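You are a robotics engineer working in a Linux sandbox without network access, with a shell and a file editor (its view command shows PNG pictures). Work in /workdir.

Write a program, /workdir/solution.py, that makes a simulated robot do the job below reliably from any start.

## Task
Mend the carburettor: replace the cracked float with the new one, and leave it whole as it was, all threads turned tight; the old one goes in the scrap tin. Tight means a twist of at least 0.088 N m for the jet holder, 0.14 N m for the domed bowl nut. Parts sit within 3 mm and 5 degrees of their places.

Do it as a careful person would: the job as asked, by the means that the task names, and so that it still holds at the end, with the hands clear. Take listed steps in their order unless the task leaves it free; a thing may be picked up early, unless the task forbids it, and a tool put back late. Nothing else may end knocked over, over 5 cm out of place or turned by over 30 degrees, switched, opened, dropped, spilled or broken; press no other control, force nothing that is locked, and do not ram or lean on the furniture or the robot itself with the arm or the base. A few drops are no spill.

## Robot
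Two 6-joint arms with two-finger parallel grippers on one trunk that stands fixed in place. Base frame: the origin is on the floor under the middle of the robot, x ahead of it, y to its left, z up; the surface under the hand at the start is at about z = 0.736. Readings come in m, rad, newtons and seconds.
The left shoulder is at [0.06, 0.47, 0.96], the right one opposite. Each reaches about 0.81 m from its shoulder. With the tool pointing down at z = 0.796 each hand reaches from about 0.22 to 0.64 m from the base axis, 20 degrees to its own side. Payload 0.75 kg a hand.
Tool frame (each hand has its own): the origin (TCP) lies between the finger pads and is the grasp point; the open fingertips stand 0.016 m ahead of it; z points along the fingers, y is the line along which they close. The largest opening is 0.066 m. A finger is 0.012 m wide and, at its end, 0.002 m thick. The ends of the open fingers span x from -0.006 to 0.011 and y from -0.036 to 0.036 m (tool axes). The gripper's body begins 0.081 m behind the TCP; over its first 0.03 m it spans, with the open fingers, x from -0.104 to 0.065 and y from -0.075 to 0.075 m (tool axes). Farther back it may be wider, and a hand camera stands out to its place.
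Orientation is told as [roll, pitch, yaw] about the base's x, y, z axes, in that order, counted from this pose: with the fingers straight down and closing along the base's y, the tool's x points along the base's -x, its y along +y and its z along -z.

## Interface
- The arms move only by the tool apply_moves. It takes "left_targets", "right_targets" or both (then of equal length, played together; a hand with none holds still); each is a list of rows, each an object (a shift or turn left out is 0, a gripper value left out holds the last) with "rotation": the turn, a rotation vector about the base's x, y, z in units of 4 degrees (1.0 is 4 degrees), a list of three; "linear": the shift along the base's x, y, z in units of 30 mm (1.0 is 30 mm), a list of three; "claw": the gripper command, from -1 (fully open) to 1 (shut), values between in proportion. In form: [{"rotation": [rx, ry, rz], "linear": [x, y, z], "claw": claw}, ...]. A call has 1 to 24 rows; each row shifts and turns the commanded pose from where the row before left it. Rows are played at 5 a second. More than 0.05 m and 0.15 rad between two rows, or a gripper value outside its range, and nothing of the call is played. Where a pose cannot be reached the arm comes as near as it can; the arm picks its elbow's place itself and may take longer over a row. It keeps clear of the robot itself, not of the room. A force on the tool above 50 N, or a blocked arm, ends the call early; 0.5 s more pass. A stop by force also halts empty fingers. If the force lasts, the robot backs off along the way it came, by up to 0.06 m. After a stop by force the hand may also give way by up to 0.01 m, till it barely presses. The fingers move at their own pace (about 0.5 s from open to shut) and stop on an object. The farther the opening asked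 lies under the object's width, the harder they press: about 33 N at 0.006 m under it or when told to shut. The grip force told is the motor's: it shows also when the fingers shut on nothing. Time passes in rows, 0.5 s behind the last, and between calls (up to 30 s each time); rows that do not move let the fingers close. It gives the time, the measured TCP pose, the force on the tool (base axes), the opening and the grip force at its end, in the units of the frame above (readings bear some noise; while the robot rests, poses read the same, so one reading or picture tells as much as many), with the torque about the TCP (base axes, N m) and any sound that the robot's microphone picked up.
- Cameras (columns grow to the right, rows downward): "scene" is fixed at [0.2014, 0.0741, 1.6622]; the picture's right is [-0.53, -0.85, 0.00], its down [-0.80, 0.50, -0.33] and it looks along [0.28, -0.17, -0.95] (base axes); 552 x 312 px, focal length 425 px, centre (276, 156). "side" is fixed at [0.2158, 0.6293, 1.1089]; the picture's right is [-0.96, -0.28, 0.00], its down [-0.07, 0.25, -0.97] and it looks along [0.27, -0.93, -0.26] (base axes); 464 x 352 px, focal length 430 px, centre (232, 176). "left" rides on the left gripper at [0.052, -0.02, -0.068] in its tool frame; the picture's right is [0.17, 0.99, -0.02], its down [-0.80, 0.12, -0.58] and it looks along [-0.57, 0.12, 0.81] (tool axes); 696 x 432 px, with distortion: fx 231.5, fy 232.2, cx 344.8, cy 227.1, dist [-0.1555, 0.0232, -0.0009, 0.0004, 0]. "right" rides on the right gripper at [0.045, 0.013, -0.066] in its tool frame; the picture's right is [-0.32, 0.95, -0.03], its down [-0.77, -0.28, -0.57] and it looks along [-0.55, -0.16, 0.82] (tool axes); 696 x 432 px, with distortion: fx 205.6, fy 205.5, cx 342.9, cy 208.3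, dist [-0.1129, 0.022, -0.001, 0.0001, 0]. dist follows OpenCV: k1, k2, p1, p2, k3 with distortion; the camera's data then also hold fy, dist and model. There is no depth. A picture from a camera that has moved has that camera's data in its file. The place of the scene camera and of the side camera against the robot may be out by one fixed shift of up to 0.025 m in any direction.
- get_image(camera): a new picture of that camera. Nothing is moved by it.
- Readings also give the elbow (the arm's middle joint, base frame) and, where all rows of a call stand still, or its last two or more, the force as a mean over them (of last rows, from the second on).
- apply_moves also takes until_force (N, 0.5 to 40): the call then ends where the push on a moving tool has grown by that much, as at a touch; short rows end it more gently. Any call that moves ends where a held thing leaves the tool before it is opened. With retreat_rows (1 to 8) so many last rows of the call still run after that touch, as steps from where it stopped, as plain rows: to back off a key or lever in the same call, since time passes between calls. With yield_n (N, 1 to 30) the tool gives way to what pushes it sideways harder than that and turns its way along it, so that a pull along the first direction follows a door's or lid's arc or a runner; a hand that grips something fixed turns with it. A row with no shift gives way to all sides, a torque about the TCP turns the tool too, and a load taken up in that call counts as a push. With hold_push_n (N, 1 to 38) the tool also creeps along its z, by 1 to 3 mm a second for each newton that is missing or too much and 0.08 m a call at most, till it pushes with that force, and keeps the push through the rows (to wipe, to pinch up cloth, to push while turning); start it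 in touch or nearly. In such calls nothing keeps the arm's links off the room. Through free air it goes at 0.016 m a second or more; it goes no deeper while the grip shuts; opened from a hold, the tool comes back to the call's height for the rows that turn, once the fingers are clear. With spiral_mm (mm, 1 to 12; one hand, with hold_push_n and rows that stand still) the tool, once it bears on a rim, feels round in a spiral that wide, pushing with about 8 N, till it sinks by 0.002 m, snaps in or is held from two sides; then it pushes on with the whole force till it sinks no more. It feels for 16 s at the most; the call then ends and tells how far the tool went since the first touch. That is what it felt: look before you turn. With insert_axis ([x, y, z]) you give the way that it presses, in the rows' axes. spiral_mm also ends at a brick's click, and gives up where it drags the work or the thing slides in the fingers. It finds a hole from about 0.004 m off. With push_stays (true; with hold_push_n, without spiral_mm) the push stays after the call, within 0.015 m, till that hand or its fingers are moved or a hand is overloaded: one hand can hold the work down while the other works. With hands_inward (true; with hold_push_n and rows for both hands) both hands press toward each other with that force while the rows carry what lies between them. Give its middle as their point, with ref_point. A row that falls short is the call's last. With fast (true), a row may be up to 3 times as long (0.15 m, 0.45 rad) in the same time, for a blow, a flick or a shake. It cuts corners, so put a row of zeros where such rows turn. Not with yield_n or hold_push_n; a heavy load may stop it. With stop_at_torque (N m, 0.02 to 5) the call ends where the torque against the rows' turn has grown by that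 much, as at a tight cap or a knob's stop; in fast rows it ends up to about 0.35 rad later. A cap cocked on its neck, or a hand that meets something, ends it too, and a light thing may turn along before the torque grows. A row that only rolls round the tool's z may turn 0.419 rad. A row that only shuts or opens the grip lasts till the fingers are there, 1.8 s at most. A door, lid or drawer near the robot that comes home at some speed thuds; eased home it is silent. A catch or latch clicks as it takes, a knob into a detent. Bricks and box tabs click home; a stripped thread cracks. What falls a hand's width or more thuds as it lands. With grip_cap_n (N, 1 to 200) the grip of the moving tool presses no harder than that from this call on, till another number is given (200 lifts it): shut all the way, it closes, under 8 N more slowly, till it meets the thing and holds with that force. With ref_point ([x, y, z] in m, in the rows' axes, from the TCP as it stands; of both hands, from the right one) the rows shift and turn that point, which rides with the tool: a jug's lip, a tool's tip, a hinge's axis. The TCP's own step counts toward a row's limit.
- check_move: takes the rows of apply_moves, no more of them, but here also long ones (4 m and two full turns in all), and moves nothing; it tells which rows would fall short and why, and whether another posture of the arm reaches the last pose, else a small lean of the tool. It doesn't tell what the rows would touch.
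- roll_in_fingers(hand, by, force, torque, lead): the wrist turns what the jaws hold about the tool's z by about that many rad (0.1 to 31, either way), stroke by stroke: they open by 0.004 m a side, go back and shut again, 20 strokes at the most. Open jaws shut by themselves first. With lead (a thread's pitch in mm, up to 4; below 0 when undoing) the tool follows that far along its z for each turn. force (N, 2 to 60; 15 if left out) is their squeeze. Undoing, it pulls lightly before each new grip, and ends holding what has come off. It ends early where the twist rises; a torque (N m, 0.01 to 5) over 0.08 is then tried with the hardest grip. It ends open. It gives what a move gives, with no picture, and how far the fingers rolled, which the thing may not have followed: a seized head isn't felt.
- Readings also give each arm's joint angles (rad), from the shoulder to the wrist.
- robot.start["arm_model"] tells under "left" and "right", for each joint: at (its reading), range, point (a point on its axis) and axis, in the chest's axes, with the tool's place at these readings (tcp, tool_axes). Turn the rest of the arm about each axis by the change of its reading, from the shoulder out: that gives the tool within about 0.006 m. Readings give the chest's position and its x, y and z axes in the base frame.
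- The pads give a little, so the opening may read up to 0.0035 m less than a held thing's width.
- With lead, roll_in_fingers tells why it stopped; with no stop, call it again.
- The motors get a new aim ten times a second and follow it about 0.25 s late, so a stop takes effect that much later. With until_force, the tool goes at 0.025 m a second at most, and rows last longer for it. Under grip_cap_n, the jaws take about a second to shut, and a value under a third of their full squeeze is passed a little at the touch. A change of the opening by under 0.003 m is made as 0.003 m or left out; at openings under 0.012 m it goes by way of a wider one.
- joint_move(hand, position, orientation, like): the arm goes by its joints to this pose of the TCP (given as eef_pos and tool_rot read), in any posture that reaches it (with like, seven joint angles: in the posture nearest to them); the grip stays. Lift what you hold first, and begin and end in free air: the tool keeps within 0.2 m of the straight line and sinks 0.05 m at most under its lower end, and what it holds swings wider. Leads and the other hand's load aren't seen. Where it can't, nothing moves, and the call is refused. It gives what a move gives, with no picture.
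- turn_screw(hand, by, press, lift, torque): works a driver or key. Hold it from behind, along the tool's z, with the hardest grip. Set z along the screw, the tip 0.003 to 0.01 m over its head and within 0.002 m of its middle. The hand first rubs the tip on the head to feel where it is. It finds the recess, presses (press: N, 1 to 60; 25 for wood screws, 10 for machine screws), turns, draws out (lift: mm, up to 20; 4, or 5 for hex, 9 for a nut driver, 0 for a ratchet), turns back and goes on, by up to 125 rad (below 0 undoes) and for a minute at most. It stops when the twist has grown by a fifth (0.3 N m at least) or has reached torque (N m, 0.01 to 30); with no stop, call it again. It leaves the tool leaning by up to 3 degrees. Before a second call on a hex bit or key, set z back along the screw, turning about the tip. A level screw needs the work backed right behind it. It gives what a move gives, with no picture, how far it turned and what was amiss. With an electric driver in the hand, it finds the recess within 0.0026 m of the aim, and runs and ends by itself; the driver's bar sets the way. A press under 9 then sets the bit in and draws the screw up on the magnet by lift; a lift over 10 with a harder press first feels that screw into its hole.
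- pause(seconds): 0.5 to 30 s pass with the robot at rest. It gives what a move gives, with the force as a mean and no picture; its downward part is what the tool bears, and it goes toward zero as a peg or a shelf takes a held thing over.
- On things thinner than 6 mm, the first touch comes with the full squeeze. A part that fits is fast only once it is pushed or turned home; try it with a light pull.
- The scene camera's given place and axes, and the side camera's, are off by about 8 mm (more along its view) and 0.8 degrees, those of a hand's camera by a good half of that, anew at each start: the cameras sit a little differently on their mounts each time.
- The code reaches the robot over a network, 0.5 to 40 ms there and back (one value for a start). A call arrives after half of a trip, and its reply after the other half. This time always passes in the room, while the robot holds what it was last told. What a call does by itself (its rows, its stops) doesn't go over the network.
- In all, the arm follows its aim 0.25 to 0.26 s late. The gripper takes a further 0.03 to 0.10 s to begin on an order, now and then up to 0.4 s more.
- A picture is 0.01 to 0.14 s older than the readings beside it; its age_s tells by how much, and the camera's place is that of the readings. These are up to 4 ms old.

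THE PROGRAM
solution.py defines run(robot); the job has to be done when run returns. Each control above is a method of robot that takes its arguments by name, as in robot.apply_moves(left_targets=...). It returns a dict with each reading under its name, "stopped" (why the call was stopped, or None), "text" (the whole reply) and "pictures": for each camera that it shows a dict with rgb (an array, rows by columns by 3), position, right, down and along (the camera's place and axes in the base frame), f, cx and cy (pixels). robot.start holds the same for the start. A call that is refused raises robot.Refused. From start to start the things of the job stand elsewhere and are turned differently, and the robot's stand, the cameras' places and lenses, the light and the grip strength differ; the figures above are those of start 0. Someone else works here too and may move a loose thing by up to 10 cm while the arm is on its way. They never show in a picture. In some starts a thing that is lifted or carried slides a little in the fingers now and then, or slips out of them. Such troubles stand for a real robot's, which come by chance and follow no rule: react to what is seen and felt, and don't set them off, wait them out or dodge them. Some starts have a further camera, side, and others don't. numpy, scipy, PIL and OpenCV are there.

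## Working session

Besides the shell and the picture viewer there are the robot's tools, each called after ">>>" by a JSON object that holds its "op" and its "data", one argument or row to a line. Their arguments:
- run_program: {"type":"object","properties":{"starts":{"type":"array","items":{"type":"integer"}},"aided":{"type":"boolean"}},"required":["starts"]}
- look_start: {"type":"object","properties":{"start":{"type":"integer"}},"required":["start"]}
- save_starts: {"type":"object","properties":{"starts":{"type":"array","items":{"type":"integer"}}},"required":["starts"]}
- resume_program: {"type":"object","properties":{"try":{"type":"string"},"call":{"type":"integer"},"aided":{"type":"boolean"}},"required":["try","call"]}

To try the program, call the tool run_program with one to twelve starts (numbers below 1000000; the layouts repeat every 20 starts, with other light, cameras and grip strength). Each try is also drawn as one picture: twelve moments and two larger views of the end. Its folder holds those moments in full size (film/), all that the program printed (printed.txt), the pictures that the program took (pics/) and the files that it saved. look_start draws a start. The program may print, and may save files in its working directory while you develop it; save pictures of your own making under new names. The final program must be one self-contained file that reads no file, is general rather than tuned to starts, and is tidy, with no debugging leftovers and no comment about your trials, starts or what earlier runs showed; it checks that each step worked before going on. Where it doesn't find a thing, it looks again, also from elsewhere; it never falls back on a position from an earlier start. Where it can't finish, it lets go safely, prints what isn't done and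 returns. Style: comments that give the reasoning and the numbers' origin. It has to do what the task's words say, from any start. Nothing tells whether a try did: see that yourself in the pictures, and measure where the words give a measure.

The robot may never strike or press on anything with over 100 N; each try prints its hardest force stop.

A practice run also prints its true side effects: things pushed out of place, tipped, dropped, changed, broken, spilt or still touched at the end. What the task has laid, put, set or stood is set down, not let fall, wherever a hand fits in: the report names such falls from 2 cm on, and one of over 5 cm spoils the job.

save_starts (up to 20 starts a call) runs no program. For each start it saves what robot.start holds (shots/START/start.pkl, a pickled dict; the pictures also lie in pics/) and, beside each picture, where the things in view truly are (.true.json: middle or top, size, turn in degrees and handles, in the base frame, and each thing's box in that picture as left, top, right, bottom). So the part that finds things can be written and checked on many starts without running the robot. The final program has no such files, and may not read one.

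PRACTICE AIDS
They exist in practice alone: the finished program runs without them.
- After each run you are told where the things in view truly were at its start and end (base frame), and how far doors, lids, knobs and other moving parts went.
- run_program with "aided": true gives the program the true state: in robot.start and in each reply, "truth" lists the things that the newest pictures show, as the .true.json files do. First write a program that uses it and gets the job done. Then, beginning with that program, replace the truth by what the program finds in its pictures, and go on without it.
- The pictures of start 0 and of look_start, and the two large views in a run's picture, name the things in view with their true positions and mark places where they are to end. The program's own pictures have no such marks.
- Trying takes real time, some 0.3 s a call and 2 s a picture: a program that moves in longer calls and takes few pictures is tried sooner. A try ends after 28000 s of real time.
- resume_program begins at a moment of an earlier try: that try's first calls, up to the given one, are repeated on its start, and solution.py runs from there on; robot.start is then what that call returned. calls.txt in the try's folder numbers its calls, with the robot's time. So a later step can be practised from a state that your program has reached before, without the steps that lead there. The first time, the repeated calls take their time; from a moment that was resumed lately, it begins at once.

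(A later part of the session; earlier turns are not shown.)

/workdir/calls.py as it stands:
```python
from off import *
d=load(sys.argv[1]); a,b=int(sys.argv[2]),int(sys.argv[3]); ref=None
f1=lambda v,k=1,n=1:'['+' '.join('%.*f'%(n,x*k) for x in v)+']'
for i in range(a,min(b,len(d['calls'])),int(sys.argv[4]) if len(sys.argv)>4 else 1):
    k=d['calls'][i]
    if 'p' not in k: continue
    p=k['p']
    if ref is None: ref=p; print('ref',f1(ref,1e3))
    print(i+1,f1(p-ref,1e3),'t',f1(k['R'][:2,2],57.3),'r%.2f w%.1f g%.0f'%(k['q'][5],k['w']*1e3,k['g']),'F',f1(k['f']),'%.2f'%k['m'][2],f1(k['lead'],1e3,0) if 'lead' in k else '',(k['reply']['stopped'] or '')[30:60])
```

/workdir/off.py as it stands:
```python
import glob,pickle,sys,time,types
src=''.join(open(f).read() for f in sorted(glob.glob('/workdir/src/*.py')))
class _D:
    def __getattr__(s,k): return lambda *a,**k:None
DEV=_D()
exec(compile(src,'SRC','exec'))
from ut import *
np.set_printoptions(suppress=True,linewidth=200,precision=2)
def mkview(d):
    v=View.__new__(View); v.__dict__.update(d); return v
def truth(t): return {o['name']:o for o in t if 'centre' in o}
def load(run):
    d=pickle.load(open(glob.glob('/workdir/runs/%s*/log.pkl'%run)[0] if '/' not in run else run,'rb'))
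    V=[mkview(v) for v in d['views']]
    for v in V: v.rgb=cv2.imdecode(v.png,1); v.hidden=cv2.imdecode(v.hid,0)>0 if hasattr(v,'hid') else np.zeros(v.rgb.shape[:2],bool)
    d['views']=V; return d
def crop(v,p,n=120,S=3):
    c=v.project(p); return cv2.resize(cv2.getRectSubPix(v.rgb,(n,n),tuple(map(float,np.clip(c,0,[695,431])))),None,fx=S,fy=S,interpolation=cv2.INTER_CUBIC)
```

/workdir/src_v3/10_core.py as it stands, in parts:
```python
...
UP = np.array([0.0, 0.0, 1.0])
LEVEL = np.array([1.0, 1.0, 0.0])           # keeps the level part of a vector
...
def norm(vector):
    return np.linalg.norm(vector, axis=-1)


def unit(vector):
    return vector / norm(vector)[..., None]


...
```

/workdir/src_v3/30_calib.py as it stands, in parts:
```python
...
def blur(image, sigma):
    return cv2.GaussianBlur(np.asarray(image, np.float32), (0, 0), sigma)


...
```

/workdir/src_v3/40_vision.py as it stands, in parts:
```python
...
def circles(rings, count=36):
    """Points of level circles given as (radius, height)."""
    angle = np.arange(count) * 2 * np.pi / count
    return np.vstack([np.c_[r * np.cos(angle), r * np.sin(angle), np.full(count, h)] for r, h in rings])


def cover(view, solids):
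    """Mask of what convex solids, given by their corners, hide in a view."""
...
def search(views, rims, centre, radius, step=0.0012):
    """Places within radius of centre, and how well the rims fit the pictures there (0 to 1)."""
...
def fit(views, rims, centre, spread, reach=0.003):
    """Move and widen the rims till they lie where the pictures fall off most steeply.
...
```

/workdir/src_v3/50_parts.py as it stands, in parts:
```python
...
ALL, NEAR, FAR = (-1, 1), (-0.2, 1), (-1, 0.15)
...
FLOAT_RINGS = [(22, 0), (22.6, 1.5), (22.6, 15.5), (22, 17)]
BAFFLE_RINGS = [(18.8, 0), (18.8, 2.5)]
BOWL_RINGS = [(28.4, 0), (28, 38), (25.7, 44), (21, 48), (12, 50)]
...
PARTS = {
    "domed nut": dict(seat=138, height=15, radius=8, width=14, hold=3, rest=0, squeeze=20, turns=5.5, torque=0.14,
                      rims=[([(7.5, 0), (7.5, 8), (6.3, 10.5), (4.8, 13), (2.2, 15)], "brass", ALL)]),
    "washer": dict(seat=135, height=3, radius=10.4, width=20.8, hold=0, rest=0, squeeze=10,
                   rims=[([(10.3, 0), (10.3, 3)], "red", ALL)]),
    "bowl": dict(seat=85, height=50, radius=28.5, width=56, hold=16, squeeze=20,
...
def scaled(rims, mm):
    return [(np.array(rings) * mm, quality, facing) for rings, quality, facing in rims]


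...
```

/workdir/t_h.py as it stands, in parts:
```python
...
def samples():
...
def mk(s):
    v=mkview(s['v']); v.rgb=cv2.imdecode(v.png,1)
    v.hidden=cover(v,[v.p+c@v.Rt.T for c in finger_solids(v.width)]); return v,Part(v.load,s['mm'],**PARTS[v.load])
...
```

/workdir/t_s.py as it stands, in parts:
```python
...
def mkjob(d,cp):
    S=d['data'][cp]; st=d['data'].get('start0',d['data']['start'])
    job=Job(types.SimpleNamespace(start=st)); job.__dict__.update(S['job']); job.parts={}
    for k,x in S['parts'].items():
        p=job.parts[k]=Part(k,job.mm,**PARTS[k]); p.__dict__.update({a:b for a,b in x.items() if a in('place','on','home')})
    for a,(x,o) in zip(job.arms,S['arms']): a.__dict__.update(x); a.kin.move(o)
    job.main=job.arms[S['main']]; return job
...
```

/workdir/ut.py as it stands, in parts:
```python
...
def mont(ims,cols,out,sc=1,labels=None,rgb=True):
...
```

View /workdir/pics/a.png

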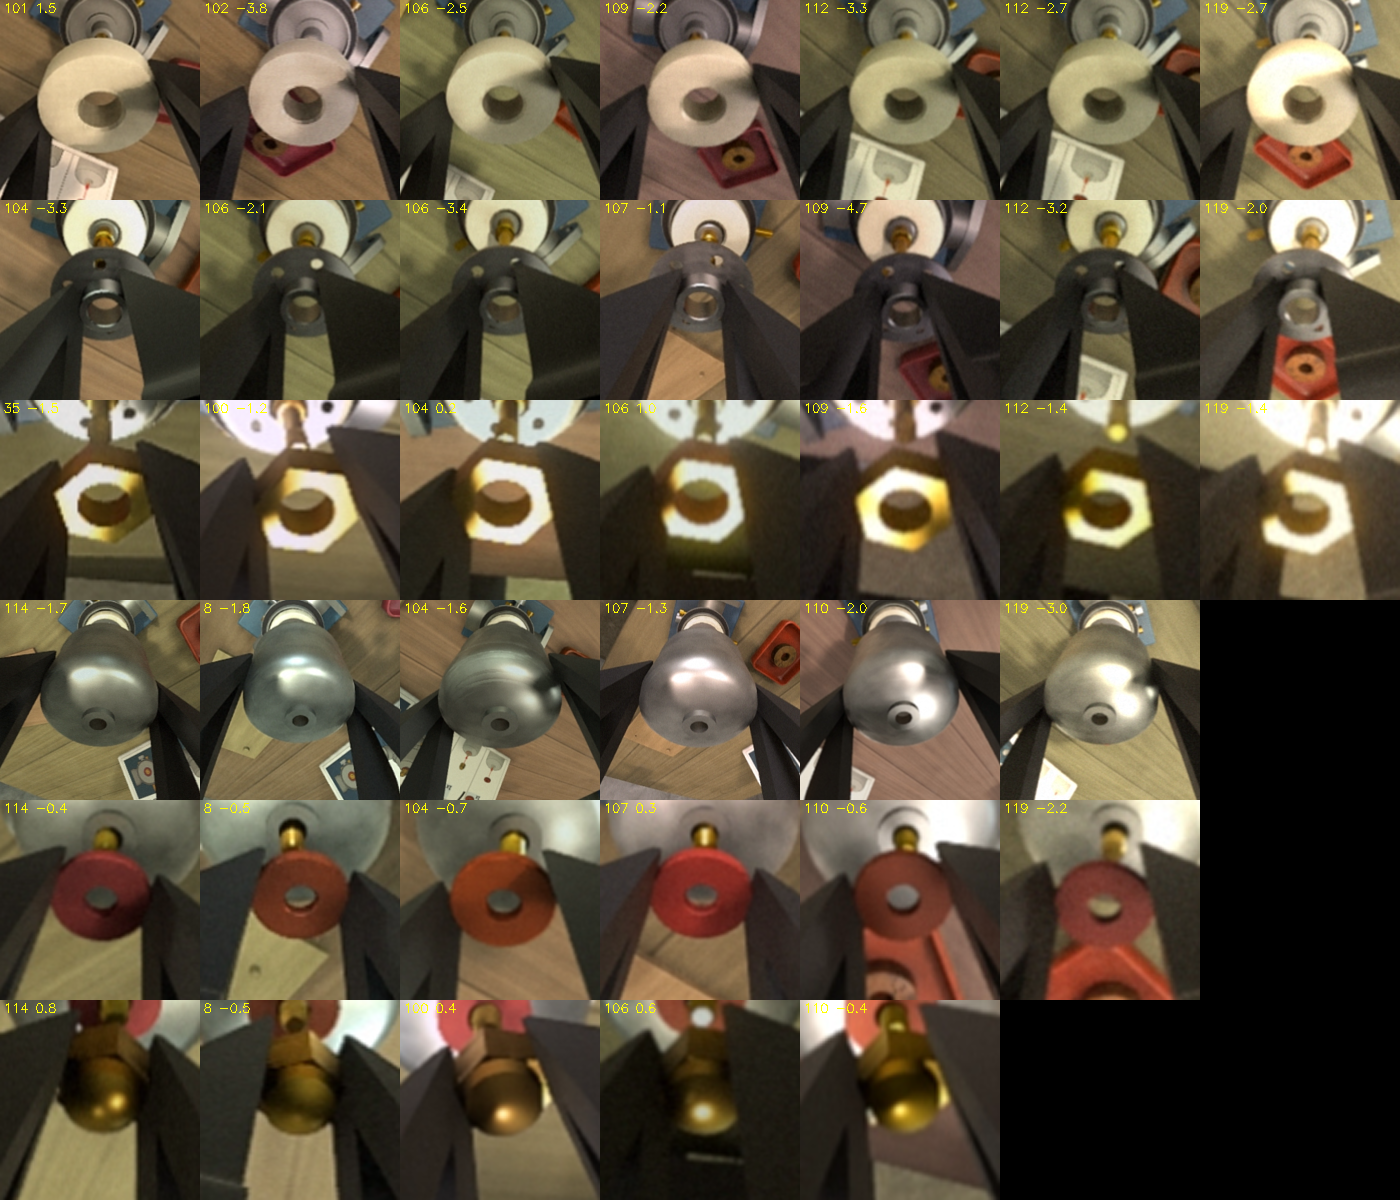

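```bash
cd /workdir && cat > t_h2.py <<'E'
from t_h import *
S=samples(); np.set_printoptions(precision=1)
R={'new float':[[(FLOAT_RINGS,"any",ALL)],[([(8.2,17)],"dark",ALL)]],
 'baffle':[[(BAFFLE_RINGS,"any",ALL)],[(BAFFLE_RINGS,"dark",NEAR)]],
 'jet holder':[[([(5,9.3)],"dark",ALL)],PARTS['jet holder']['rims']],
 'bowl':[[(BOWL_RINGS,"any",ALL)],[([(3.3,50)],"dark",ALL)]],
 'washer':[PARTS['washer']['rims']],'domed nut':[PARTS['domed nut']['rims']]}
for name in R:
    rows=[];lab=[]
    for s in [s for s in S if s['e'] is not None and s['v']['load']==name]:
        v,p=mk(s); x=unit(v.Rt[:,0]*LEVEL); r=[s['e']@x*1e3]
        for rims in R[name]:
            rims=scaled(rims,s['mm']); pl,sc=search([v],rims,v.pt,0.008,0.0006)
            c,sh=fit([v],rims,pl[sc.argmax()],[.003,.003,1e-5,.0003],0.0012); r+=[(c-v.pt)@x*1e3,sc.max()]
        rows.append(r); lab.append(s['run'][9:])
    rows=np.array(rows); print(name); print(' run ',' '.join('%4s'%l for l in lab)); print(' true',' '.join('%4.1f'%x for x in rows[:,0]))
    for k in range(1,rows.shape[1],2):
        e=rows[:,0]-rows[:,k]; print(' rest',' '.join('%4.1f'%x for x in e),'| %.2f +- %.2f min score %.2f'%(e.mean(),e.std(),rows[:,k+1].min()))
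E
python3 t_h2.py
```

```text
new float
 run   114   35    8  100  101  101  102  104  106  107  109  110  112  112  112  117  119
 true -1.5 -0.8 -2.3 -1.8  1.5 -2.6 -3.8 -3.1 -2.5  0.4 -2.2 -1.3 -3.3 -2.4 -2.7 -0.5 -2.7
 rest -3.2 -0.8 -1.3 -1.7  1.4 -8.1 -3.9 -4.1 -2.3  0.2 -1.8 -1.5 -3.3 -2.6 -2.6 -0.4 -3.0 | -2.29 +- 2.03 min score 0.39
 rest -2.9 -1.5 -1.8 -2.3  2.9 -3.5 -4.5 -4.0 -3.6 -0.6 -2.9 -2.3 -4.2 -3.9 -3.6 -1.1 -3.8 | -2.57 +- 1.77 min score 0.63
baffle
 run   114  114   35    8  100  100  101  102  104  106  106  106  106  106  107  109  109  110  112  117  119
 true -4.4 -0.4 -2.6 -1.2 -2.5 -2.5 -3.3 -7.5 -3.3 -4.4 -2.1 -2.5 -3.4 -1.3 -1.1 -1.8 -4.7 -2.2 -3.2  0.0 -2.0
 rest -1.2  0.6 -0.9 -0.3  0.4  0.9 -1.5 -9.7 -0.2 -7.0  0.8 -0.1 -0.8 -1.2 -0.9  0.3 -0.2 -0.5 -9.4 -0.2  0.7 | -1.45 +- 3.07 min score 0.33
 rest -0.7  1.0 -0.5 -0.4  0.4  1.0 -1.3 -0.9  0.0  0.2  0.8 -0.0 -0.7 -0.9 -0.3  0.6 -0.0 -0.6 -0.3  0.1  0.8 | -0.07 +- 0.67 min score 0.35
jet holder
 run   114   35    8  100  101  104  106  106  107  109  110  112  117  119
 true -0.1 -1.5 -0.4 -1.2 -2.9  0.2 -1.4  1.0  0.4 -1.6 -0.8 -1.4 -0.9 -1.4
 rest  2.9 -1.8 -0.5  0.0 -2.4 -0.4 -8.1  0.1  3.2 -0.7 -7.6 -0.5  2.2 -6.9 | -1.48 +- 3.53 min score 0.27
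 rest  3.0 -1.8  0.6  0.0 -2.4 -0.4 -2.8  0.1  2.0 -0.6  0.0 -0.3  2.0 -5.0 | -0.40 +- 2.04 min score 0.16
bowl
 run   114   35    8  100  104  106  107  109  110  112  119
 true -1.7 -1.4 -1.8 -0.4 -1.6 -1.8 -1.3 -2.1 -2.0 -2.2 -3.0
 rest -3.5 -3.7 -5.5 -2.7 -2.0 -5.7 -2.4 -5.5 -3.4 -6.1 -5.9 | -4.22 +- 1.46 min score 0.59
 rest -1.0 -3.1 -1.9 -0.4 -0.6 -3.2  0.4 -3.6 -2.5 -3.3 -3.9 | -2.12 +- 1.40 min score 0.90
washer
 run   114   35    8  100  104  106  107  109  110  112  119
 true -0.4 -1.0 -0.5  0.3 -0.7 -1.8  0.3 -1.9 -0.6 -1.8 -2.2
 rest -0.9 -1.6 -1.2  0.5 -0.0 -1.2 -0.7 -0.1 -0.1 -0.9 -0.0 | -0.56 +- 0.61 min score 0.38
domed nut
 run   114   35    8  100  100  104  106  107  110  119
 true  0.8 -0.5 -0.5  0.1  0.4  0.5  0.6 -0.7 -0.4 -0.3
 rest  0.5 -5.2 -5.3  0.5  1.0 -4.7 -7.5 -1.0 -2.8 -6.2 | -3.08 +- 2.97 min score 0.21
```

```bash
cd /workdir && for n in "new float" baffle "jet holder" bowl washer "domed nut"; do echo "## $n"; for s in 100 101 102 104 106 107 109 110 112 117 119; do echo -n "$s: "; awk -v n="== put $n" '/==/{on=index($0,n)>0; if(on) printf "/ "} on&&/contact/{gsub(/\]/,"",$5); printf "%s ",$5} on&&/MISHAP/{printf "X "}' runs/024_start$s/notes.txt; echo -n "  "; done; echo; done
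cat > t_h3.py <<'E'
from t_h import *
S=samples(); np.set_printoptions(precision=1)
R={'cracked float':[[(FLOAT_RINGS,"any",ALL)],[([(8.2,17)],"any",ALL)]],
 'baffle':[[(BAFFLE_RINGS,"dark",NEAR)]],
 'bowl':[[(BOWL_RINGS,"any",ALL)],[([(3.3,50)],"dark",ALL)]],
 'washer':[PARTS['washer']['rims']]}
for name in R:
    rows=[];lab=[]
    for s in [s for s in S if s['first'] and s['v']['tag']=='set '+name and s['run'][:3]=='024']:
        v,p=mk(s); x=unit(v.Rt[:,0]*LEVEL); r=[0]
        for rims in R[name]:
            rims=scaled(rims,s['mm']); pl,sc=search([v],rims,v.pt,0.006,0.0006)
            c,sh=fit([v],rims,pl[sc.argmax()],[.003,.003,1e-5,.0003],0.0012); r+=[(c-v.pt)@x*1e3,sc.max()]
        rows.append(r); lab.append(s['run'][9:])
    rows=np.array(rows); print(name); print(' run ',' '.join('%4s'%l for l in lab))
    for k in range(1,rows.shape[1],2):
        e=rows[:,0]-rows[:,k]; print(' rest',' '.join('%4.1f'%x for x in e),'| %.2f +- %.2f min score %.2f'%(e.mean(),e.std(),rows[:,k+1].min()))
E
python3 t_h3.py
```

```text
## new float
100: / 0.4   101: / -4.6 X / 0.2   102: / 20.5 11.4 -1.2   104: / 1.9   106: / 1.2   107: / -1.1   109: / 19.4 0.2   110: / 18.7 0.9   112: / 18.9 15.6 12.8 9.7 X / 18.6 -4.7 X / 18.6 -1.7   117: / -1.6   119: / 20.6 2.5   
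## baffle
100: / 15.1 X / 14.9 -1.0   101: / 16.9 0.5   102: / 35.4 13.1 X   104: / 36.8 14.1 7.4 -1.4   106: / 37.0 X / 14.8 X / 14.7 X / 14.5 X / 7.9 -0.7   107: / -0.4   109: / 14.7 X / 36.5 14.1 7.5 -1.3   110: / 14.0 -1.4   112: / 37.4 14.6 -1.2   117: / -0.6   119: / 14.1 7.4 -1.2   
## jet holder
100: / -1.2   101: / 2.0   102:   104: / 1.2   106: / -1.4 X / -0.9   107: / 0.0   109: / -0.2   110: / -1.3   112: / -2.0   117: / -0.7 X   119: / 1.1   
## bowl
100: / -0.3   101:   102:   104: / -1.0   106: / 19.5 1.9   107: / 18.5 0.4   109: / 20.3 2.3   110: / 0.9   112: / 8.4 0.1   117:   119: / 20.5 2.4   
## washer
100: / -0.7   101:   102:   104: / -1.1   106: / 0.2   107: / 0.2   109: / 8.9 X   110: / 0.2   112: / 4.3 -3.6   117:   119: / 10.3 -1.1   
## domed nut
100: / 1.7 X / 1.4   101:   102:   104: / -0.7   106: / 0.2   107: / 1.3   109:   110: / 0.6   112:   117:   119: / -0.1   
cracked float
 run   100  101  102  104  104  106  107  109  110  112  113  117  119
 rest -1.0 -3.8 -0.8 -1.4  0.8 -2.0 -0.2  1.4 -0.7  0.1  1.7 -0.9 -1.4 | -0.64 +- 1.40 min score 0.56
 rest -2.0 -0.4 -1.7 -2.0  0.3 -2.9 -1.0  0.2 -1.9 -1.3  0.4 -1.7 -2.5 | -1.26 +- 1.04 min score 0.74
baffle
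 run   100  100  101  102  104  106  106  106  106  106  107  109  109  110  112  113  117  119
 rest -0.2  3.1  0.1  0.4  0.4  0.0  5.0  3.2  2.8  3.0 -0.4  0.2  2.9  0.2 -0.5  0.1  0.8 -0.5 | 1.14 +- 1.64 min score 0.24
bowl
 run   100  101  102  104  106  107  109  110  112  113  117  119
 rest -0.7 -2.8 -0.2 -0.5 -0.4 -1.8 -0.8 -0.2 -1.4 -2.5 -2.4 -1.0 | -1.22 +- 0.90 min score 0.38
 rest  0.0 -2.1  0.6  0.6  0.3  0.7  0.2  0.4 -1.1 -1.4 -0.1 -0.3 | -0.19 +- 0.86 min score 0.74
washer
 run   100  101  102  104  106  107  109  110  112  117  119
 rest  0.1 -1.4  0.9 -0.1 -0.4  0.1 -0.7 -0.4 -0.5  0.3  0.4 | -0.16 +- 0.59 min score 0.36
```

```bash
cd /workdir && cat > t_h4.py <<'E'
from t_h import *
S=samples(); ims=[];lab=[];n=0
for a,b in zip(S,S[1:]):
    if a['run']==b['run'] and b['first'] and b['v']['tag'][:3] in('put','set') and a['v']['load']==b['v']['load'] and a['v']['tag'][:3]!='put':
        (va,p),(vb,_)=mk(a),mk(b); n+=1
        r=p.radius*.8 if p.name not in('baffle',) else .008
        m=cover(va,[va.pt+circles([(r,p.height*.7),(r*(.4 if p.name in('bowl','domed nut') else 1),p.height)])])
        A,B=[blur(np.log(v.rgb+12.),1)-blur(np.log(v.rgb+12.),3) for v in (va,vb)]
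        ys,xs=np.nonzero(m); best=max((np.corrcoef(A[ys,xs].ravel(),B[np.clip(ys+dy,0,431),xs+dx].ravel())[0,1],dy,dx) for dy in range(-14,15) for dx in range(-6,7))
        if abs(best[1])>=2 or (b['tilt'] or 0)>=3:
            print(a['run'],b['v']['tag'],b['v']['call'],'corr %.2f dy %d dx %d'%best,'tilt',a['tilt'],b['tilt'],'w %.1f %.1f'%(va.width*1e3,vb.width*1e3))
            k=int(3.2*p.radius/norm(va.C-va.pt-UP*p.height*.7)*va.K[0,0])+20
            for v in (va,vb): ims.append(cv2.resize(crop(v,v.pt+UP*p.height*.7,k,1),(160,160),interpolation=cv2.INTER_CUBIC)); lab.append('%s %d'%(a['run'][9:],v.call))
print(n); mont(ims,8,'pics/a.png',labels=lab)
E
python3 t_h4.py
```

```text
021_start113 set domed nut 445 corr 0.40 dy 6 dx 1 tilt 0 1 w 13.3 13.3
021_start114 set domed nut 357 corr 0.36 dy -12 dx 2 tilt 0 1 w 13.0 13.0
021_start114 put jet holder 2128 corr 0.31 dy 8 dx -2 tilt 0 0 w 16.0 16.0
021_start114 put domed nut 2772 corr 0.34 dy 4 dx 1 tilt 0 0 w 13.0 13.0
021_start117 set domed nut 292 corr 0.35 dy -8 dx 1 tilt 0 0 w 12.3 12.3
021_start35 set domed nut 295 corr 0.45 dy 2 dx 1 tilt 0 0 w 12.6 12.6
021_start35 put domed nut 2136 corr 0.33 dy 14 dx 0 tilt 0 2 w 12.6 12.6
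021_start5 set domed nut 340 corr 0.56 dy 2 dx 2 tilt 0 1 w 12.9 12.9
021_start8 set domed nut 350 corr 0.58 dy -4 dx -1 tilt 1 1 w 12.9 12.9
021_start8 set baffle 1068 corr 0.32 dy 5 dx -1 tilt 0 0 w 14.6 14.6
021_start8 put new float 1346 corr 0.65 dy 3 dx 1 tilt 0 1 w 43.5 42.8
021_start8 put baffle 1507 corr 0.33 dy 1 dx 0 tilt 0 3 w 14.6 14.6
021_start8 put jet holder 1631 corr 0.36 dy 4 dx -2 tilt 0 4 w 15.6 15.6
021_start8 put domed nut 2316 corr 0.56 dy 3 dx -1 tilt 0 0 w 12.9 12.9
024_start100 put domed nut 2511 corr 0.47 dy -5 dx 0 tilt 0 1 w 13.3 13.3
024_start100 put domed nut 2704 corr 0.33 dy -5 dx -3 tilt 0 0 w 13.3 13.3
024_start101 set cracked float 1128 corr 0.90 dy 0 dx 0 tilt 3 3 w 43.7 43.7
024_start101 put new float 1461 corr 0.44 dy -1 dx 1 tilt 0 7 w 43.7 43.7
024_start101 put baffle 1601 corr 0.44 dy -7 dx 1 tilt 0 3 w 14.8 14.8
024_start104 set domed nut 289 corr 0.45 dy 5 dx 1 tilt 1 1 w 12.8 12.8
024_start104 put domed nut 2234 corr 0.33 dy -5 dx -3 tilt 0 1 w 12.8 12.8
024_start106 set domed nut 291 corr 0.35 dy 2 dx 1 tilt 0 0 w 12.9 12.9
024_start106 set jet holder 767 corr 0.30 dy 8 dx 1 tilt 1 0 w 15.8 15.8
024_start106 put new float 1175 corr 0.30 dy -2 dx 0 tilt 0 0 w 43.3 43.3
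024_start106 put baffle 1299 corr 0.39 dy -6 dx 1 tilt 0 0 w 14.4 14.4
024_start106 put baffle 1476 corr 0.44 dy -6 dx 0 tilt 0 1 w 14.4 14.4
024_start106 put baffle 1678 corr 0.44 dy -5 dx 0 tilt 0 0 w 14.4 14.4
024_start106 put baffle 1946 corr 0.37 dy -6 dx 1 tilt 0 0 w 14.4 14.4
024_start106 put baffle 2148 corr 0.37 dy -6 dx 1 tilt 0 0 w 14.4 14.4
024_start106 put domed nut 3225 corr 0.43 dy -5 dx 0 tilt 0 1 w 12.7 12.7
024_start107 set domed nut 326 corr 0.51 dy 4 dx -3 tilt 0 1 w 12.6 12.6
024_start107 set jet holder 855 corr 0.09 dy 3 dx 3 tilt 0 1 w 15.1 15.1
024_start107 put baffle 1391 corr 0.48 dy -6 dx 2 tilt 0 1 w 14.8 14.8
024_start107 put jet holder 1500 corr 0.34 dy 8 dx 0 tilt 0 1 w 15.1 15.1
024_start107 put washer 1998 corr 0.14 dy -5 dx 2 tilt 0 0 w 18.4 18.4
024_start107 put domed nut 2106 corr 0.51 dy 2 dx -1 tilt 0 0 w 12.6 12.6
024_start109 set domed nut 250 corr 0.62 dy 3 dx 2 tilt 0 0 w 12.9 12.9
024_start109 set jet holder 702 corr 0.27 dy 8 dx 0 tilt 1 0 w 15.5 15.5
024_start109 put baffle 1533 corr 0.39 dy -5 dx 0 tilt 0 1 w 14.4 14.4
024_start109 put washer 2255 corr 0.19 dy 8 dx 6 tilt 0 0 w 18.1 18.1
024_start110 put new float 1200 corr 0.45 dy 2 dx 1 tilt 0 1 w 41.4 41.4
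024_start110 put domed nut 2174 corr 0.56 dy -4 dx -1 tilt 0 2 w 12.5 12.5
024_start112 put baffle 2097 corr 0.38 dy -4 dx 0 tilt 0 1 w 14.8 14.8
024_start113 set domed nut 332 corr 0.41 dy 6 dx 2 tilt 1 2 w 13.3 13.3
024_start113 set jet holder 805 corr 0.38 dy 8 dx 3 tilt 3 4 w 16.0 16.0
024_start117 set domed nut 305 corr 0.33 dy -2 dx -1 tilt 0 0 w 12.3 12.3
024_start117 put new float 1201 corr 0.36 dy -2 dx 1 tilt 0 1 w 41.4 41.4
024_start119 set jet holder 742 corr 0.41 dy 8 dx 2 tilt 0 1 w 15.4 15.4
024_start119 put washer 2065 corr 0.36 dy 2 dx 0 tilt 0 0 w 18.3 18.1
024_start119 put domed nut 2428 corr 0.50 dy -2 dx -1 tilt 0 1 w 12.6 12.6
182
```

```bash
cd /workdir && python3 calls.py 024_start117 1676 1742 1 | awk 'NR<12 || NR>28' | cut -c1-130; grep -A40 "== put jet" runs/024_start117/notes.txt | grep " T "
```

```text
ref [306.4 142.3 862.9]
1677 [0.0 0.0 0.0] t [-0.2 -0.5] r-2.31 w15.2 g19 F [0.5 -2.0 -0.2] 0.13 [1 -0 6] 
1678 [-0.0 0.0 0.0] t [-0.2 -0.5] r-2.31 w15.2 g20 F [1.6 -1.9 0.2] 0.05 [1 -0 6] 
1679 [-0.0 0.0 0.0] t [-0.2 -0.5] r-2.31 w15.2 g20 F [1.2 -1.4 0.5] 0.06 [1 -0 6] 
1680 [-0.0 0.0 0.0] t [-0.2 -0.5] r-2.31 w15.2 g19 F [0.4 -2.0 1.0] 0.04 [1 -0 6] 
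1681 [-0.6 -0.5 -0.1] t [-0.2 -0.5] r-2.18 w15.4 g20 F [1.0 -4.5 1.5] 0.15 [1 0 6] 
1682 [-0.7 -0.6 -0.1] t [-0.3 -0.4] r-2.18 w15.4 g20 F [0.8 -2.2 0.7] 0.11 [1 0 6] 
1683 [-0.7 -0.6 -0.1] t [-0.1 -0.4] r-2.18 w15.4 g20 F [1.5 -3.8 0.6] 0.12 [1 0 6] 
1684 [-0.7 -0.6 -0.1] t [-0.1 -0.4] r-2.18 w15.4 g20 F [0.8 -4.0 0.8] 0.06 [1 0 6] 
1685 [-0.7 -0.7 -0.1] t [-0.1 -0.4] r-2.18 w15.4 g21 F [2.0 -2.1 -0.8] 0.05 [2 -2 10] 
1686 [-0.6 -0.6 -0.1] t [-0.2 -0.4] r-2.18 w33.4 g0 F [1.3 -2.3 0.2] -0.01 [2 -2 10] 
1704 [2.7 0.3 1.2] t [0.3 -0.4] r-2.18 w33.4 g0 F [1.7 -0.9 0.9] 0.03 [-0 -1 2] 
1705 [2.2 0.9 0.3] t [0.1 -0.2] r-2.17 w33.4 g0 F [-1.1 1.3 1.1] 0.01 [-0 -1 2] 
1706 [2.2 0.9 0.4] t [0.2 -0.1] r-2.18 w33.4 g0 F [1.1 -0.8 0.1] 0.03 [1 -3 8] 
1707 [1.2 0.6 0.3] t [0.1 -0.1] r-2.18 w15.4 g33 F [0.6 -2.3 -0.8] 0.06 [2 -3 8] 
1708 [1.2 0.6 0.2] t [0.2 -0.1] r-2.18 w15.4 g32 F [3.8 -5.5 10.2] 0.04 [-2 2 1] 
1709 [1.2 0.6 0.2] t [0.0 -0.2] r-2.15 w15.4 g33 F [4.3 -6.0 11.4] 0.21 [-2 2 1] 
1710 [1.2 0.6 0.2] t [0.0 -0.2] r-2.15 w15.4 g33 F [3.4 -5.0 11.0] 0.13 [-2 2 1] 
1711 [1.2 0.6 0.2] t [0.0 -0.2] r-2.15 w15.4 g34 F [3.7 -5.5 11.1] 0.13 [-2 2 1] 
1712 [1.2 0.6 0.2] t [0.0 -0.2] r-2.15 w15.4 g34 F [4.4 -5.7 11.1] 0.06 [-2 2 1] 
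1713 [1.1 0.5 0.2] t [0.1 -0.3] r-2.12 w15.4 g33 F [4.0 -5.4 10.9] 0.20 [-2 2 1] 
1714 [1.1 0.5 0.2] t [0.0 -0.3] r-2.11 w15.4 g33 F [3.3 -5.8 8.4] 0.14 [-2 2 1] 
1715 [1.1 0.5 0.2] t [0.0 -0.3] r-2.11 w15.4 g33 F [3.9 -5.6 10.6] 0.14 [-2 2 1] 
1716 [1.1 0.5 0.2] t [0.0 -0.3] r-2.11 w15.4 g33 F [4.7 -6.2 10.5] 0.09 [-2 2 1] 
1717 [1.0 0.5 0.1] t [0.1 -0.3] r-2.08 w15.4 g32 F [3.4 -5.9 8.5] 0.26 [-2 2 1] 
1718 [1.0 0.6 0.1] t [0.1 -0.2] r-2.08 w15.4 g33 F [3.7 -5.4 7.0] 0.23 [-2 2 1] 
1719 [0.9 0.5 0.1] t [0.1 -0.2] r-2.08 w15.4 g33 F [4.4 -5.9 9.3] 0.20 [-2 3 1] 
1720 [0.9 0.5 0.1] t [0.1 -0.1] r-2.07 w15.4 g33 F [2.9 -6.6 8.1] 0.14 [-2 3 1] 
1721 [0.8 0.3 0.0] t [0.1 -0.3] r-2.04 w15.4 g33 F [3.8 -6.3 9.0] 0.23 [-1 3 1] 
1722 [0.8 0.3 0.0] t [0.1 -0.3] r-2.03 w15.4 g33 F [3.8 -6.0 9.3] 0.20 [-1 3 1] 
1723 [0.8 0.3 0.0] t [0.1 -0.3] r-2.03 w15.4 g33 F [3.7 -6.5 9.2] 0.13 [-1 3 1] 
1724 [0.8 0.3 0.0] t [0.1 -0.3] r-2.03 w15.4 g33 F [4.0 -6.6 8.7] 0.14 [-1 3 1] 
1725 [0.6 0.2 -0.1] t [-0.0 -0.4] r-1.99 w15.6 g33 F [4.1 -5.9 9.8] 0.21 [-1 3 1] 
1726 [0.6 0.2 -0.1] t [-0.0 -0.4] r-1.99 w15.6 g34 F [4.6 -6.2 9.6] 0.11 [-1 3 1] 
1727 [0.6 0.2 -0.1] t [0.0 -0.3] r-1.99 w15.6 g33 F [4.1 -7.4 9.4] 0.09 [-1 3 1] 
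1728 [0.6 0.2 -0.1] t [0.0 -0.3] r-1.99 w15.6 g33 F [2.8 -5.3 9.2] 0.12 [-1 3 1] 
1729 [0.4 0.1 -0.2] t [0.1 -0.3] r-1.96 w15.6 g33 F [3.3 -5.9 10.2] 0.19 [-1 3 1] 
1730 [0.4 0.0 -0.2] t [0.0 -0.4] r-1.95 w15.6 g33 F [3.5 -6.5 11.2] 0.16 [-1 3 1] 
1731 [0.4 0.0 -0.2] t [0.0 -0.4] r-1.95 w15.6 g33 F [3.8 -6.6 10.6] 0.10 [-1 3 1] 
1732 [0.4 0.0 -0.2] t [0.0 -0.4] r-1.95 w15.6 g33 F [4.2 -6.7 10.4] 0.09 [-1 3 1] 
1733 [0.2 -0.1 -0.3] t [0.1 -0.4] r-1.92 w15.6 g33 F [4.1 -7.5 9.7] 0.20 [-1 3 1] 
1734 [0.2 -0.1 -0.3] t [0.1 -0.4] r-1.92 w15.6 g33 F [3.5 -5.9 8.5] 0.19 [-1 3 1] 
1735 [0.2 -0.1 -0.3] t [0.1 -0.4] r-1.92 w15.6 g33 F [2.6 -6.9 9.2] 0.14 [-1 3 1] 
1736 [0.2 -0.1 -0.3] t [0.1 -0.4] r-1.91 w15.6 g33 F [3.9 -7.0 9.6] 0.16 [-1 3 1] 
1737 [-0.2 -0.4 -0.3] t [0.1 -0.4] r-1.88 w15.6 g33 F [2.5 -6.4 6.8] 0.18 [-0 3 1] 
1738 [-0.2 -0.4 -0.3] t [0.1 -0.4] r-1.88 w15.6 g33 F [2.3 -5.8 6.4] 0.16 [-0 3 1] 
1739 [-0.2 -0.4 -0.3] t [0.1 -0.4] r-1.88 w15.6 g33 F [2.5 -6.5 7.7] 0.14 [-0 3 1] 
1740 [-0.5 -0.5 -0.4] t [0.1 -0.3] r-1.87 w15.4 g34 F [4.7 -7.9 5.6] 0.06 [-0 3 2] 
1741 [-1.8 2.6 -1.9] t [-0.3 0.2] r-1.83 w0.0 g23 F [1.5 -0.6 0.2] 0.05 [1 1 3] the held thing left the tool; 
1742 [-2.6 2.5 -1.9] t [-0.4 0.1] r-1.82 w0.0 g23 F [-0.2 -0.4 -1.0] -0.01 [3 -3 10] 
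1476      T ttor body [313, 141, 817] y-70 t0 et holder [312, 142, 907] y-55 t1
1502      T ttor body [313, 141, 817] y-70 t0 et holder [313, 141, 866] y-54 t0
1743      T ttor body [318, 153, 817] y-71 t0
```

```bash
cd /workdir && python3 calls.py 024_start101 1750 1808 1 | cut -c1-130; grep -A40 "== put jet" runs/024_start101/notes.txt | grep " T "
```

```text
ref [433.7 -54.2 865.5]
1751 [0.0 0.0 0.0] t [-0.2 -0.2] r-2.60 w16.3 g19 F [4.4 2.4 2.5] -0.01 [-1 2 9] 
1752 [-0.3 -0.2 -1.5] t [-0.2 -0.2] r-2.60 w16.3 g19 F [4.1 2.9 2.0] 0.00 [-1 2 8] 
1753 [-0.2 -0.1 -3.4] t [-0.2 -0.2] r-2.60 w16.3 g18 F [2.8 2.5 1.9] 0.00 [-1 2 8] 
1754 [-0.2 -0.1 -5.9] t [-0.1 -0.1] r-2.60 w16.3 g19 F [3.6 2.8 1.2] 0.00 [-1 2 8] 
1755 [-0.1 0.1 -6.3] t [0.0 -0.0] r-2.60 w16.3 g19 F [4.7 3.7 7.8] 0.02 [-1 2 7] 
1756 [0.2 0.5 -6.3] t [0.0 0.0] r-2.60 w16.3 g19 F [3.0 3.1 8.2] 0.01 [-2 2 5] 
1758 [1.0 0.7 -6.4] t [0.0 0.0] r-2.60 w16.3 g19 F [-0.9 -1.0 7.1] 0.00 [1 1 9] 
1759 [0.6 0.2 -6.2] t [-0.1 -0.1] r-2.60 w16.3 g19 F [-2.2 -2.1 -0.8] -0.02 [2 2 11] 
1760 [0.7 0.3 -6.3] t [-0.1 -0.1] r-2.60 w16.3 g19 F [4.3 6.0 8.6] 0.01 [0 -0 6] 
1761 [0.7 0.2 -6.4] t [-0.1 0.0] r-2.60 w16.3 g19 F [-0.4 -1.4 5.6] -0.01 [1 1 9] 
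1762 [1.6 0.6 -6.2] t [0.2 0.1] r-2.20 w16.3 g19 F [0.3 -0.1 5.1] 0.01 [0 1 9] 
1763 [3.5 -1.2 -7.6] t [0.2 -0.0] r-1.81 w16.3 g19 F [4.5 2.6 -1.0] 0.02 [-2 3 11] 
1764 [2.7 -2.6 -7.5] t [0.0 -0.3] r-1.41 w16.3 g19 F [-3.0 -3.0 4.9] 0.04 [-1 4 10] 
1765 [1.3 -3.6 -8.0] t [-0.3 -0.6] r-1.01 w16.3 g18 F [-5.0 -7.3 5.0] 0.02 [0 5 11] 
1766 [-0.7 -3.8 -7.7] t [-0.5 -0.8] r-0.61 w16.3 g19 F [-5.5 -6.8 2.2] 0.04 [2 5 11] 
1767 [-2.2 -2.9 -8.3] t [-0.8 -0.7] r-0.21 w16.3 g19 F [-5.7 -5.6 6.8] 0.02 [4 4 11] 
1768 [-3.0 -1.9 -8.4] t [-0.7 -0.6] r0.19 w16.3 g19 F [0.0 0.2 10.1] 0.04 [5 3 11] 
1769 [-4.2 -0.6 -8.4] t [-0.7 -0.6] r0.60 w16.3 g19 F [-6.8 -4.0 -1.4] 0.02 [6 2 11] 
1770 [-4.6 0.8 -8.3] t [-0.5 -0.3] r0.99 w16.3 g19 F [-4.7 -1.5 -1.9] 0.05 [6 0 11] 
1771 [-4.1 2.3 -8.3] t [-0.3 -0.1] r1.39 w16.3 g19 F [-4.6 -0.9 -4.1] 0.05 [6 -1 11] 
1772 [-3.1 3.7 -8.5] t [-0.1 0.2] r1.79 w16.3 g18 F [3.4 5.9 -0.7] 0.04 [5 -2 11] 
1773 [-1.7 3.3 -8.3] t [0.0 0.4] r2.19 w16.3 g19 F [1.8 3.0 -1.1] 0.06 [4 -2 11] 
1774 [1.6 0.5 -8.4] t [0.4 0.1] r2.59 w16.3 g19 F [2.1 1.0 -4.9] 0.00 [0 1 11] 
1775 [3.1 -0.7 -8.5] t [0.2 0.0] r2.87 w16.3 g19 F [-1.1 -4.0 -4.5] 0.06 [-1 2 11] 
1776 [3.9 -1.2 -8.6] t [0.2 0.1] r2.87 w16.3 g20 F [2.3 2.0 -5.6] 0.01 [1 2 13] 
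1777 [4.1 -1.1 -8.8] t [0.3 0.2] r2.87 w16.3 g19 F [1.9 4.3 5.8] 0.04 [-1 0 8] 
1778 [4.0 -1.2 -8.7] t [0.2 0.1] r2.87 w16.3 g19 F [2.4 3.4 3.6] 0.02 [1 2 12] 
1779 [4.0 -1.2 -8.7] t [0.2 0.1] r2.87 w16.3 g19 F [3.9 4.1 0.6] 0.01 [1 3 15] 
1780 [4.0 -1.3 -8.7] t [0.3 0.0] r2.87 w35.3 g0 F [-2.9 -4.3 -1.7] 0.00 [1 3 15] 
1781 [3.7 -1.6 -8.9] t [0.2 -0.1] r-2.37 w35.3 g0 F [-3.8 -5.1 -1.4] -0.02 [2 3 15] 
1782 [3.7 -1.6 -8.9] t [0.2 -0.1] r-2.37 w35.3 g0 F [-3.3 -4.1 -0.9] -0.04 [2 3 15] 
1783 [2.3 -0.6 -8.8] t [0.1 -0.1] r-2.37 w35.3 g0 F [-2.2 -1.8 -0.8] 0.02 [1 3 17] 
1784 [1.0 -1.2 -7.9] t [-0.2 -0.2] r-2.37 w35.3 g0 F [-3.5 -3.7 -1.0] 0.03 [1 4 17] 
1785 [0.7 -0.9 -7.9] t [-0.2 -0.2] r-2.37 w35.3 g0 F [-0.7 0.2 -0.9] 0.02 [0 4 18] 
1786 [0.3 -0.8 -7.9] t [-0.2 -0.4] r-2.37 w35.3 g0 F [-1.3 -1.7 -1.1] 0.01 [0 4 20] 
1787 [-0.9 -0.3 -7.1] t [-0.3 -0.4] r-2.37 w35.3 g0 F [-2.6 -2.6 -2.0] -0.01 [1 4 20] 
1788 [-0.8 -0.2 -8.2] t [-0.2 -0.4] r-2.37 w35.3 g0 F [4.4 5.1 0.7] 0.03 [1 4 17] 
1789 [0.1 -4.4 -8.8] t [-0.5 -1.1] r-2.36 w16.3 g19 F [3.4 0.7 7.1] -0.03 [-0 8 18] 
1790 [0.1 -4.6 -8.8] t [-0.5 -1.1] r-2.36 w16.3 g20 F [3.6 3.9 7.7] 0.02 [1 1 9] 
1791 [-0.0 -4.7 -8.8] t [-0.5 -1.1] r-2.36 w16.3 g20 F [-2.3 -0.9 3.3] -0.01 [2 2 12] 
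1792 [-0.2 -3.8 -8.9] t [-0.5 -0.8] r-1.96 w16.3 g19 F [3.9 3.5 1.1] 0.04 [2 1 12] 
1793 [0.3 -3.0 -9.1] t [-0.3 -0.6] r-1.56 w16.3 g19 F [-2.2 -2.4 0.8] 0.04 [1 0 12] 
1794 [2.5 -4.1 -9.0] t [-0.2 -0.6] r-1.17 w16.3 g19 F [8.7 8.0 4.6] 0.03 [-1 1 12] 
1795 [3.1 -5.0 -8.9] t [0.0 -0.9] r-0.76 w16.3 g19 F [2.5 0.2 0.0] 0.05 [-1 2 12] 
1796 [4.5 -5.3 -9.1] t [0.2 -0.8] r-0.36 w16.3 g19 F [3.5 0.1 0.0] 0.04 [-3 3 12] 
1797 [5.0 -5.8 -9.0] t [0.2 -0.8] r0.04 w16.3 g19 F [2.4 0.2 -0.2] 0.03 [-3 3 12] 
1798 [5.1 -6.8 -8.9] t [0.1 -0.8] r0.44 w16.3 g19 F [0.2 -3.8 0.3] 0.06 [-3 4 12] 
1799 [5.8 -7.7 -8.9] t [0.1 -1.0] r0.84 w16.3 g19 F [9.7 4.8 1.3] 0.01 [-4 5 12] 
1800 [6.4 -8.8 -9.6] t [0.1 -1.2] r1.23 w16.3 g19 F [2.1 -2.2 3.6] 0.00 [-5 6 13] 
1801 [5.7 -9.8 -9.4] t [-0.1 -1.4] r1.64 w16.3 g20 F [-1.4 -7.4 0.8] 0.02 [-4 7 13] 
1802 [5.2 -10.2 -9.6] t [-0.2 -1.4] r2.04 w16.3 g19 F [-0.9 -4.2 6.1] 0.04 [-3 7 13] 
1803 [3.9 -10.4 -9.4] t [-0.4 -1.5] r2.44 w16.3 g19 F [-0.7 -2.7 0.7] 0.01 [-2 7 13] 
1804 [2.7 -10.3 -9.7] t [-0.6 -1.7] r2.84 w16.3 g19 F [-5.6 -8.8 -0.7] 0.05 [-1 7 13] 
1805 [2.8 -10.3 -9.7] t [-0.6 -1.7] r2.84 w16.3 g19 F [3.8 4.4 4.0] -0.01 [2 2 13] 
1806 [2.9 -10.3 -9.7] t [-0.6 -1.7] r2.84 w16.3 g19 F [4.0 4.0 3.4] 0.02 [3 3 16] 
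1807 [2.8 -10.4 -9.7] t [-0.6 -1.7] r2.84 w16.3 g19 F [-3.1 -3.7 1.0] 0.01 [3 4 19] 
1808 [2.8 -10.4 -9.7] t [-0.6 -1.7] r2.84 w34.6 g0 F [-2.3 -3.0 -0.7] -0.02 [3 4 19] 
1733      T ttor body [435, -51, 806] y-96 t0 et holder [431, -52, 897] y-133 t1
1757      T ttor body [435, -51, 806] y-96 t0 et holder [433, -51, 861] y-133 t1
1967      T ttor body [439, -58, 806] y-107 t0 et holder [439, -58, 855] y156 t0
```

```bash
cd /workdir && grep -h "twists\|snug" runs/024_*/notes.txt runs/021_*/notes.txt | cut -c1-140; cat > t_x.py <<'E'
from t_s import *
ims=[];lab=[]
for run,a,b in (('024_start109',2250,2320),('024_start112',2770,2850),('024_start119',2060,2140)):
    d=load(run); job=mkjob(d,'cp10')
    for v in [v for v in d['views'] if a<=v.call<=b][:7]:
        ims.append(cv2.resize(crop(v,job.foot+UP*.14,90,1),(190,190),interpolation=cv2.INTER_CUBIC)); lab.append('%s %d'%(run[9:],v.call))
        T=truth(d['calls'][v.call-1]['reply']['truth']); w=T.get('red fibre washer')
        if w and 'carburettor body' in T: print(run,v.call,(np.array(w['centre'])-T['carburettor body']['centre'])*1e3,w['tilt'])
    while len(ims)%7: ims.append(np.zeros((190,190,3))); lab.append('')
mont(ims,7,'pics/a.png',labels=lab)
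E
python3 t_x.py
```

```text
2108 snug after 4.179 [ 0.01 -0.01 -0.01  0.08] 0.05 0.03
2144 twists [0.   0.07 0.09 0.16 0.17 0.21]
3046 snug after 7.058 [0.03 0.03 0.03 0.09] 0.08 0.03
3123 twists [0.   0.04 0.06 0.03 0.07 0.08 0.09 0.13 0.15 0.16 0.16 0.19 0.17 0.21 0.19 0.15 0.21 0.2 ]
1940 snug after 4.176 [ 0.01 -0.03  0.07  0.19] 0.1 0.03
1964 twists [0.   0.14 0.18 0.19]
1857 snug after 4.838 [0.02 0.01 0.04 0.09] 0.06 0.03
1897 twists [0.   0.11 0.11 0.17 0.15 0.18 0.2 ]
2461 snug after 5.404 [0.04 0.06 0.11 0.11] 0.04 0.03
2530 twists [0.   0.1  0.1  0.14 0.15 0.15 0.18 0.18 0.2  0.2  0.19 0.23 0.23]
2426 snug after 2.615 [-0.01  0.06  0.04  0.07] 0.09 0.01
2514 twists [ 0.    0.02 -0.01 -0.01 -0.01  0.01  0.01  0.   -0.    0.   -0.02 -0.02  0.01 -0.01  0.01  0.01  0.01 -0.01]
2863 snug after 3.328 [ 0.01 -0.01 -0.01  0.15] 0.06 0.02
2894 twists [0.   0.11 0.14 0.15 0.2  0.23]
3442 snug after 4.963 [ 0.   -0.02  0.05  0.12] 0.05 0.03
3521 twists [0.   0.07 0.08 0.05 0.11 0.1  0.12 0.13 0.14 0.17 0.19 0.18 0.19 0.2  0.21 0.23 0.26]
1721 snug after 4.285 [0.   0.   0.04 0.12] 0.1 0.03
1760 twists [0.   0.09 0.12 0.12 0.15 0.18 0.21]
2440 snug after 7.01 [0.   0.02 0.08 0.15] 0.06 0.03
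2496 twists [0.   0.09 0.09 0.13 0.12 0.13 0.15 0.2  0.2  0.22 0.23]
1961 snug after 4.705 [0.03 0.02 0.02 0.1 ] 0.04 0.04
2008 twists [0.   0.08 0.11 0.12 0.16 0.15 0.18 0.2 ]
1735 snug after 4.025 [0.01 0.09 0.17 0.22] 0.12 0.02
1783 twists [0.   0.16 0.16 0.21 0.22]
2383 snug after 5.124 [0.06 0.02 0.09 0.14] 0.05 0.03
2429 twists [0.   0.09 0.13 0.11 0.09 0.16 0.2  0.2  0.21 0.22]
2500 snug after 4.571 [-0.02  0.04  0.08  0.12] 0.07 0.03
2535 twists [0.   0.17 0.19]
1684 snug after 4.238 [-0.01  0.03  0.11  0.13] 0.04 0.02
1791 snug after 4.325 [-0.02  0.02  0.1   0.16] 0.1 0.03
1820 twists [0.   0.16 0.16 0.18 0.22]
2683 snug after 5.83 [-0.03 -0.01  0.07  0.11] 0.05 0.03
2740 twists [0.   0.1  0.12 0.15 0.13 0.17 0.19 0.21 0.22 0.25]
2330 snug after 4.117 [0.01 0.02 0.08 0.18] 0.09 0.04
2353 twists [0.   0.17 0.17]
3077 snug after 6.514 [-0.01  0.05  0.11  0.21] 0.09 0.03
3118 twists [0.   0.11 0.15 0.17 0.19 0.22 0.21 0.22 0.25]
1714 snug after 3.808 [-0.01  0.01  0.07  0.12] 0.09 0.03
1741 twists [0.   0.17 0.18]
2360 snug after 5.716 [0.   0.06 0.11 0.11] 0.06 0.03
2424 twists [0.   0.1  0.11 0.14 0.16 0.15 0.2  0.17 0.22 0.24]
1875 snug after 4.508 [ 0.04  0.05 -0.01  0.15] 0.07 0.02
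1930 twists [0.   0.01 0.03 0.01 0.05 0.08 0.14 0.14 0.17 0.15 0.2  0.21]
2605 snug after 6.149 [0.03 0.06 0.1  0.08] 0.05 0.02
2666 twists [0.   0.07 0.08 0.08 0.13 0.14 0.15 0.16 0.18 0.18 0.22 0.22]
024_start109 2255 [ 1.  1. 87.] 0
024_start109 2269 [ 1.  3. 72.] 8
024_start109 2292 [-4.  2. 70.] 88
024_start109 2306 [-4.  2. 70.] 90
024_start109 2314 [-4.  2. 70.] 90
024_start109 2317 [-4.  2. 70.] 90
024_start112 2774 [ 2.  2. 90.] 0
024_start112 2795 [ 2.  2. 73.] 17
024_start112 2820 [ 1.  3. 71.] 59
024_start112 2838 [ 2.  2. 71.] 59
024_start112 2842 [ 2.  2. 71.] 59
024_start112 2847 [ 2.  2. 71.] 59
024_start112 2850 [ 2.  2. 71.] 59
024_start119 2065 [ 2.  1. 88.] 0
024_start119 2079 [ 1.  2. 71.] 5
024_start119 2110 [ 0. -1. 61.] 0
024_start119 2126 [ 0. -1. 61.] 0
024_start119 2130 [ 0. -1. 61.] 0
024_start119 2133 [ 0. -1. 61.] 0
024_start119 2139 [ 0. -1. 61.] 0
```

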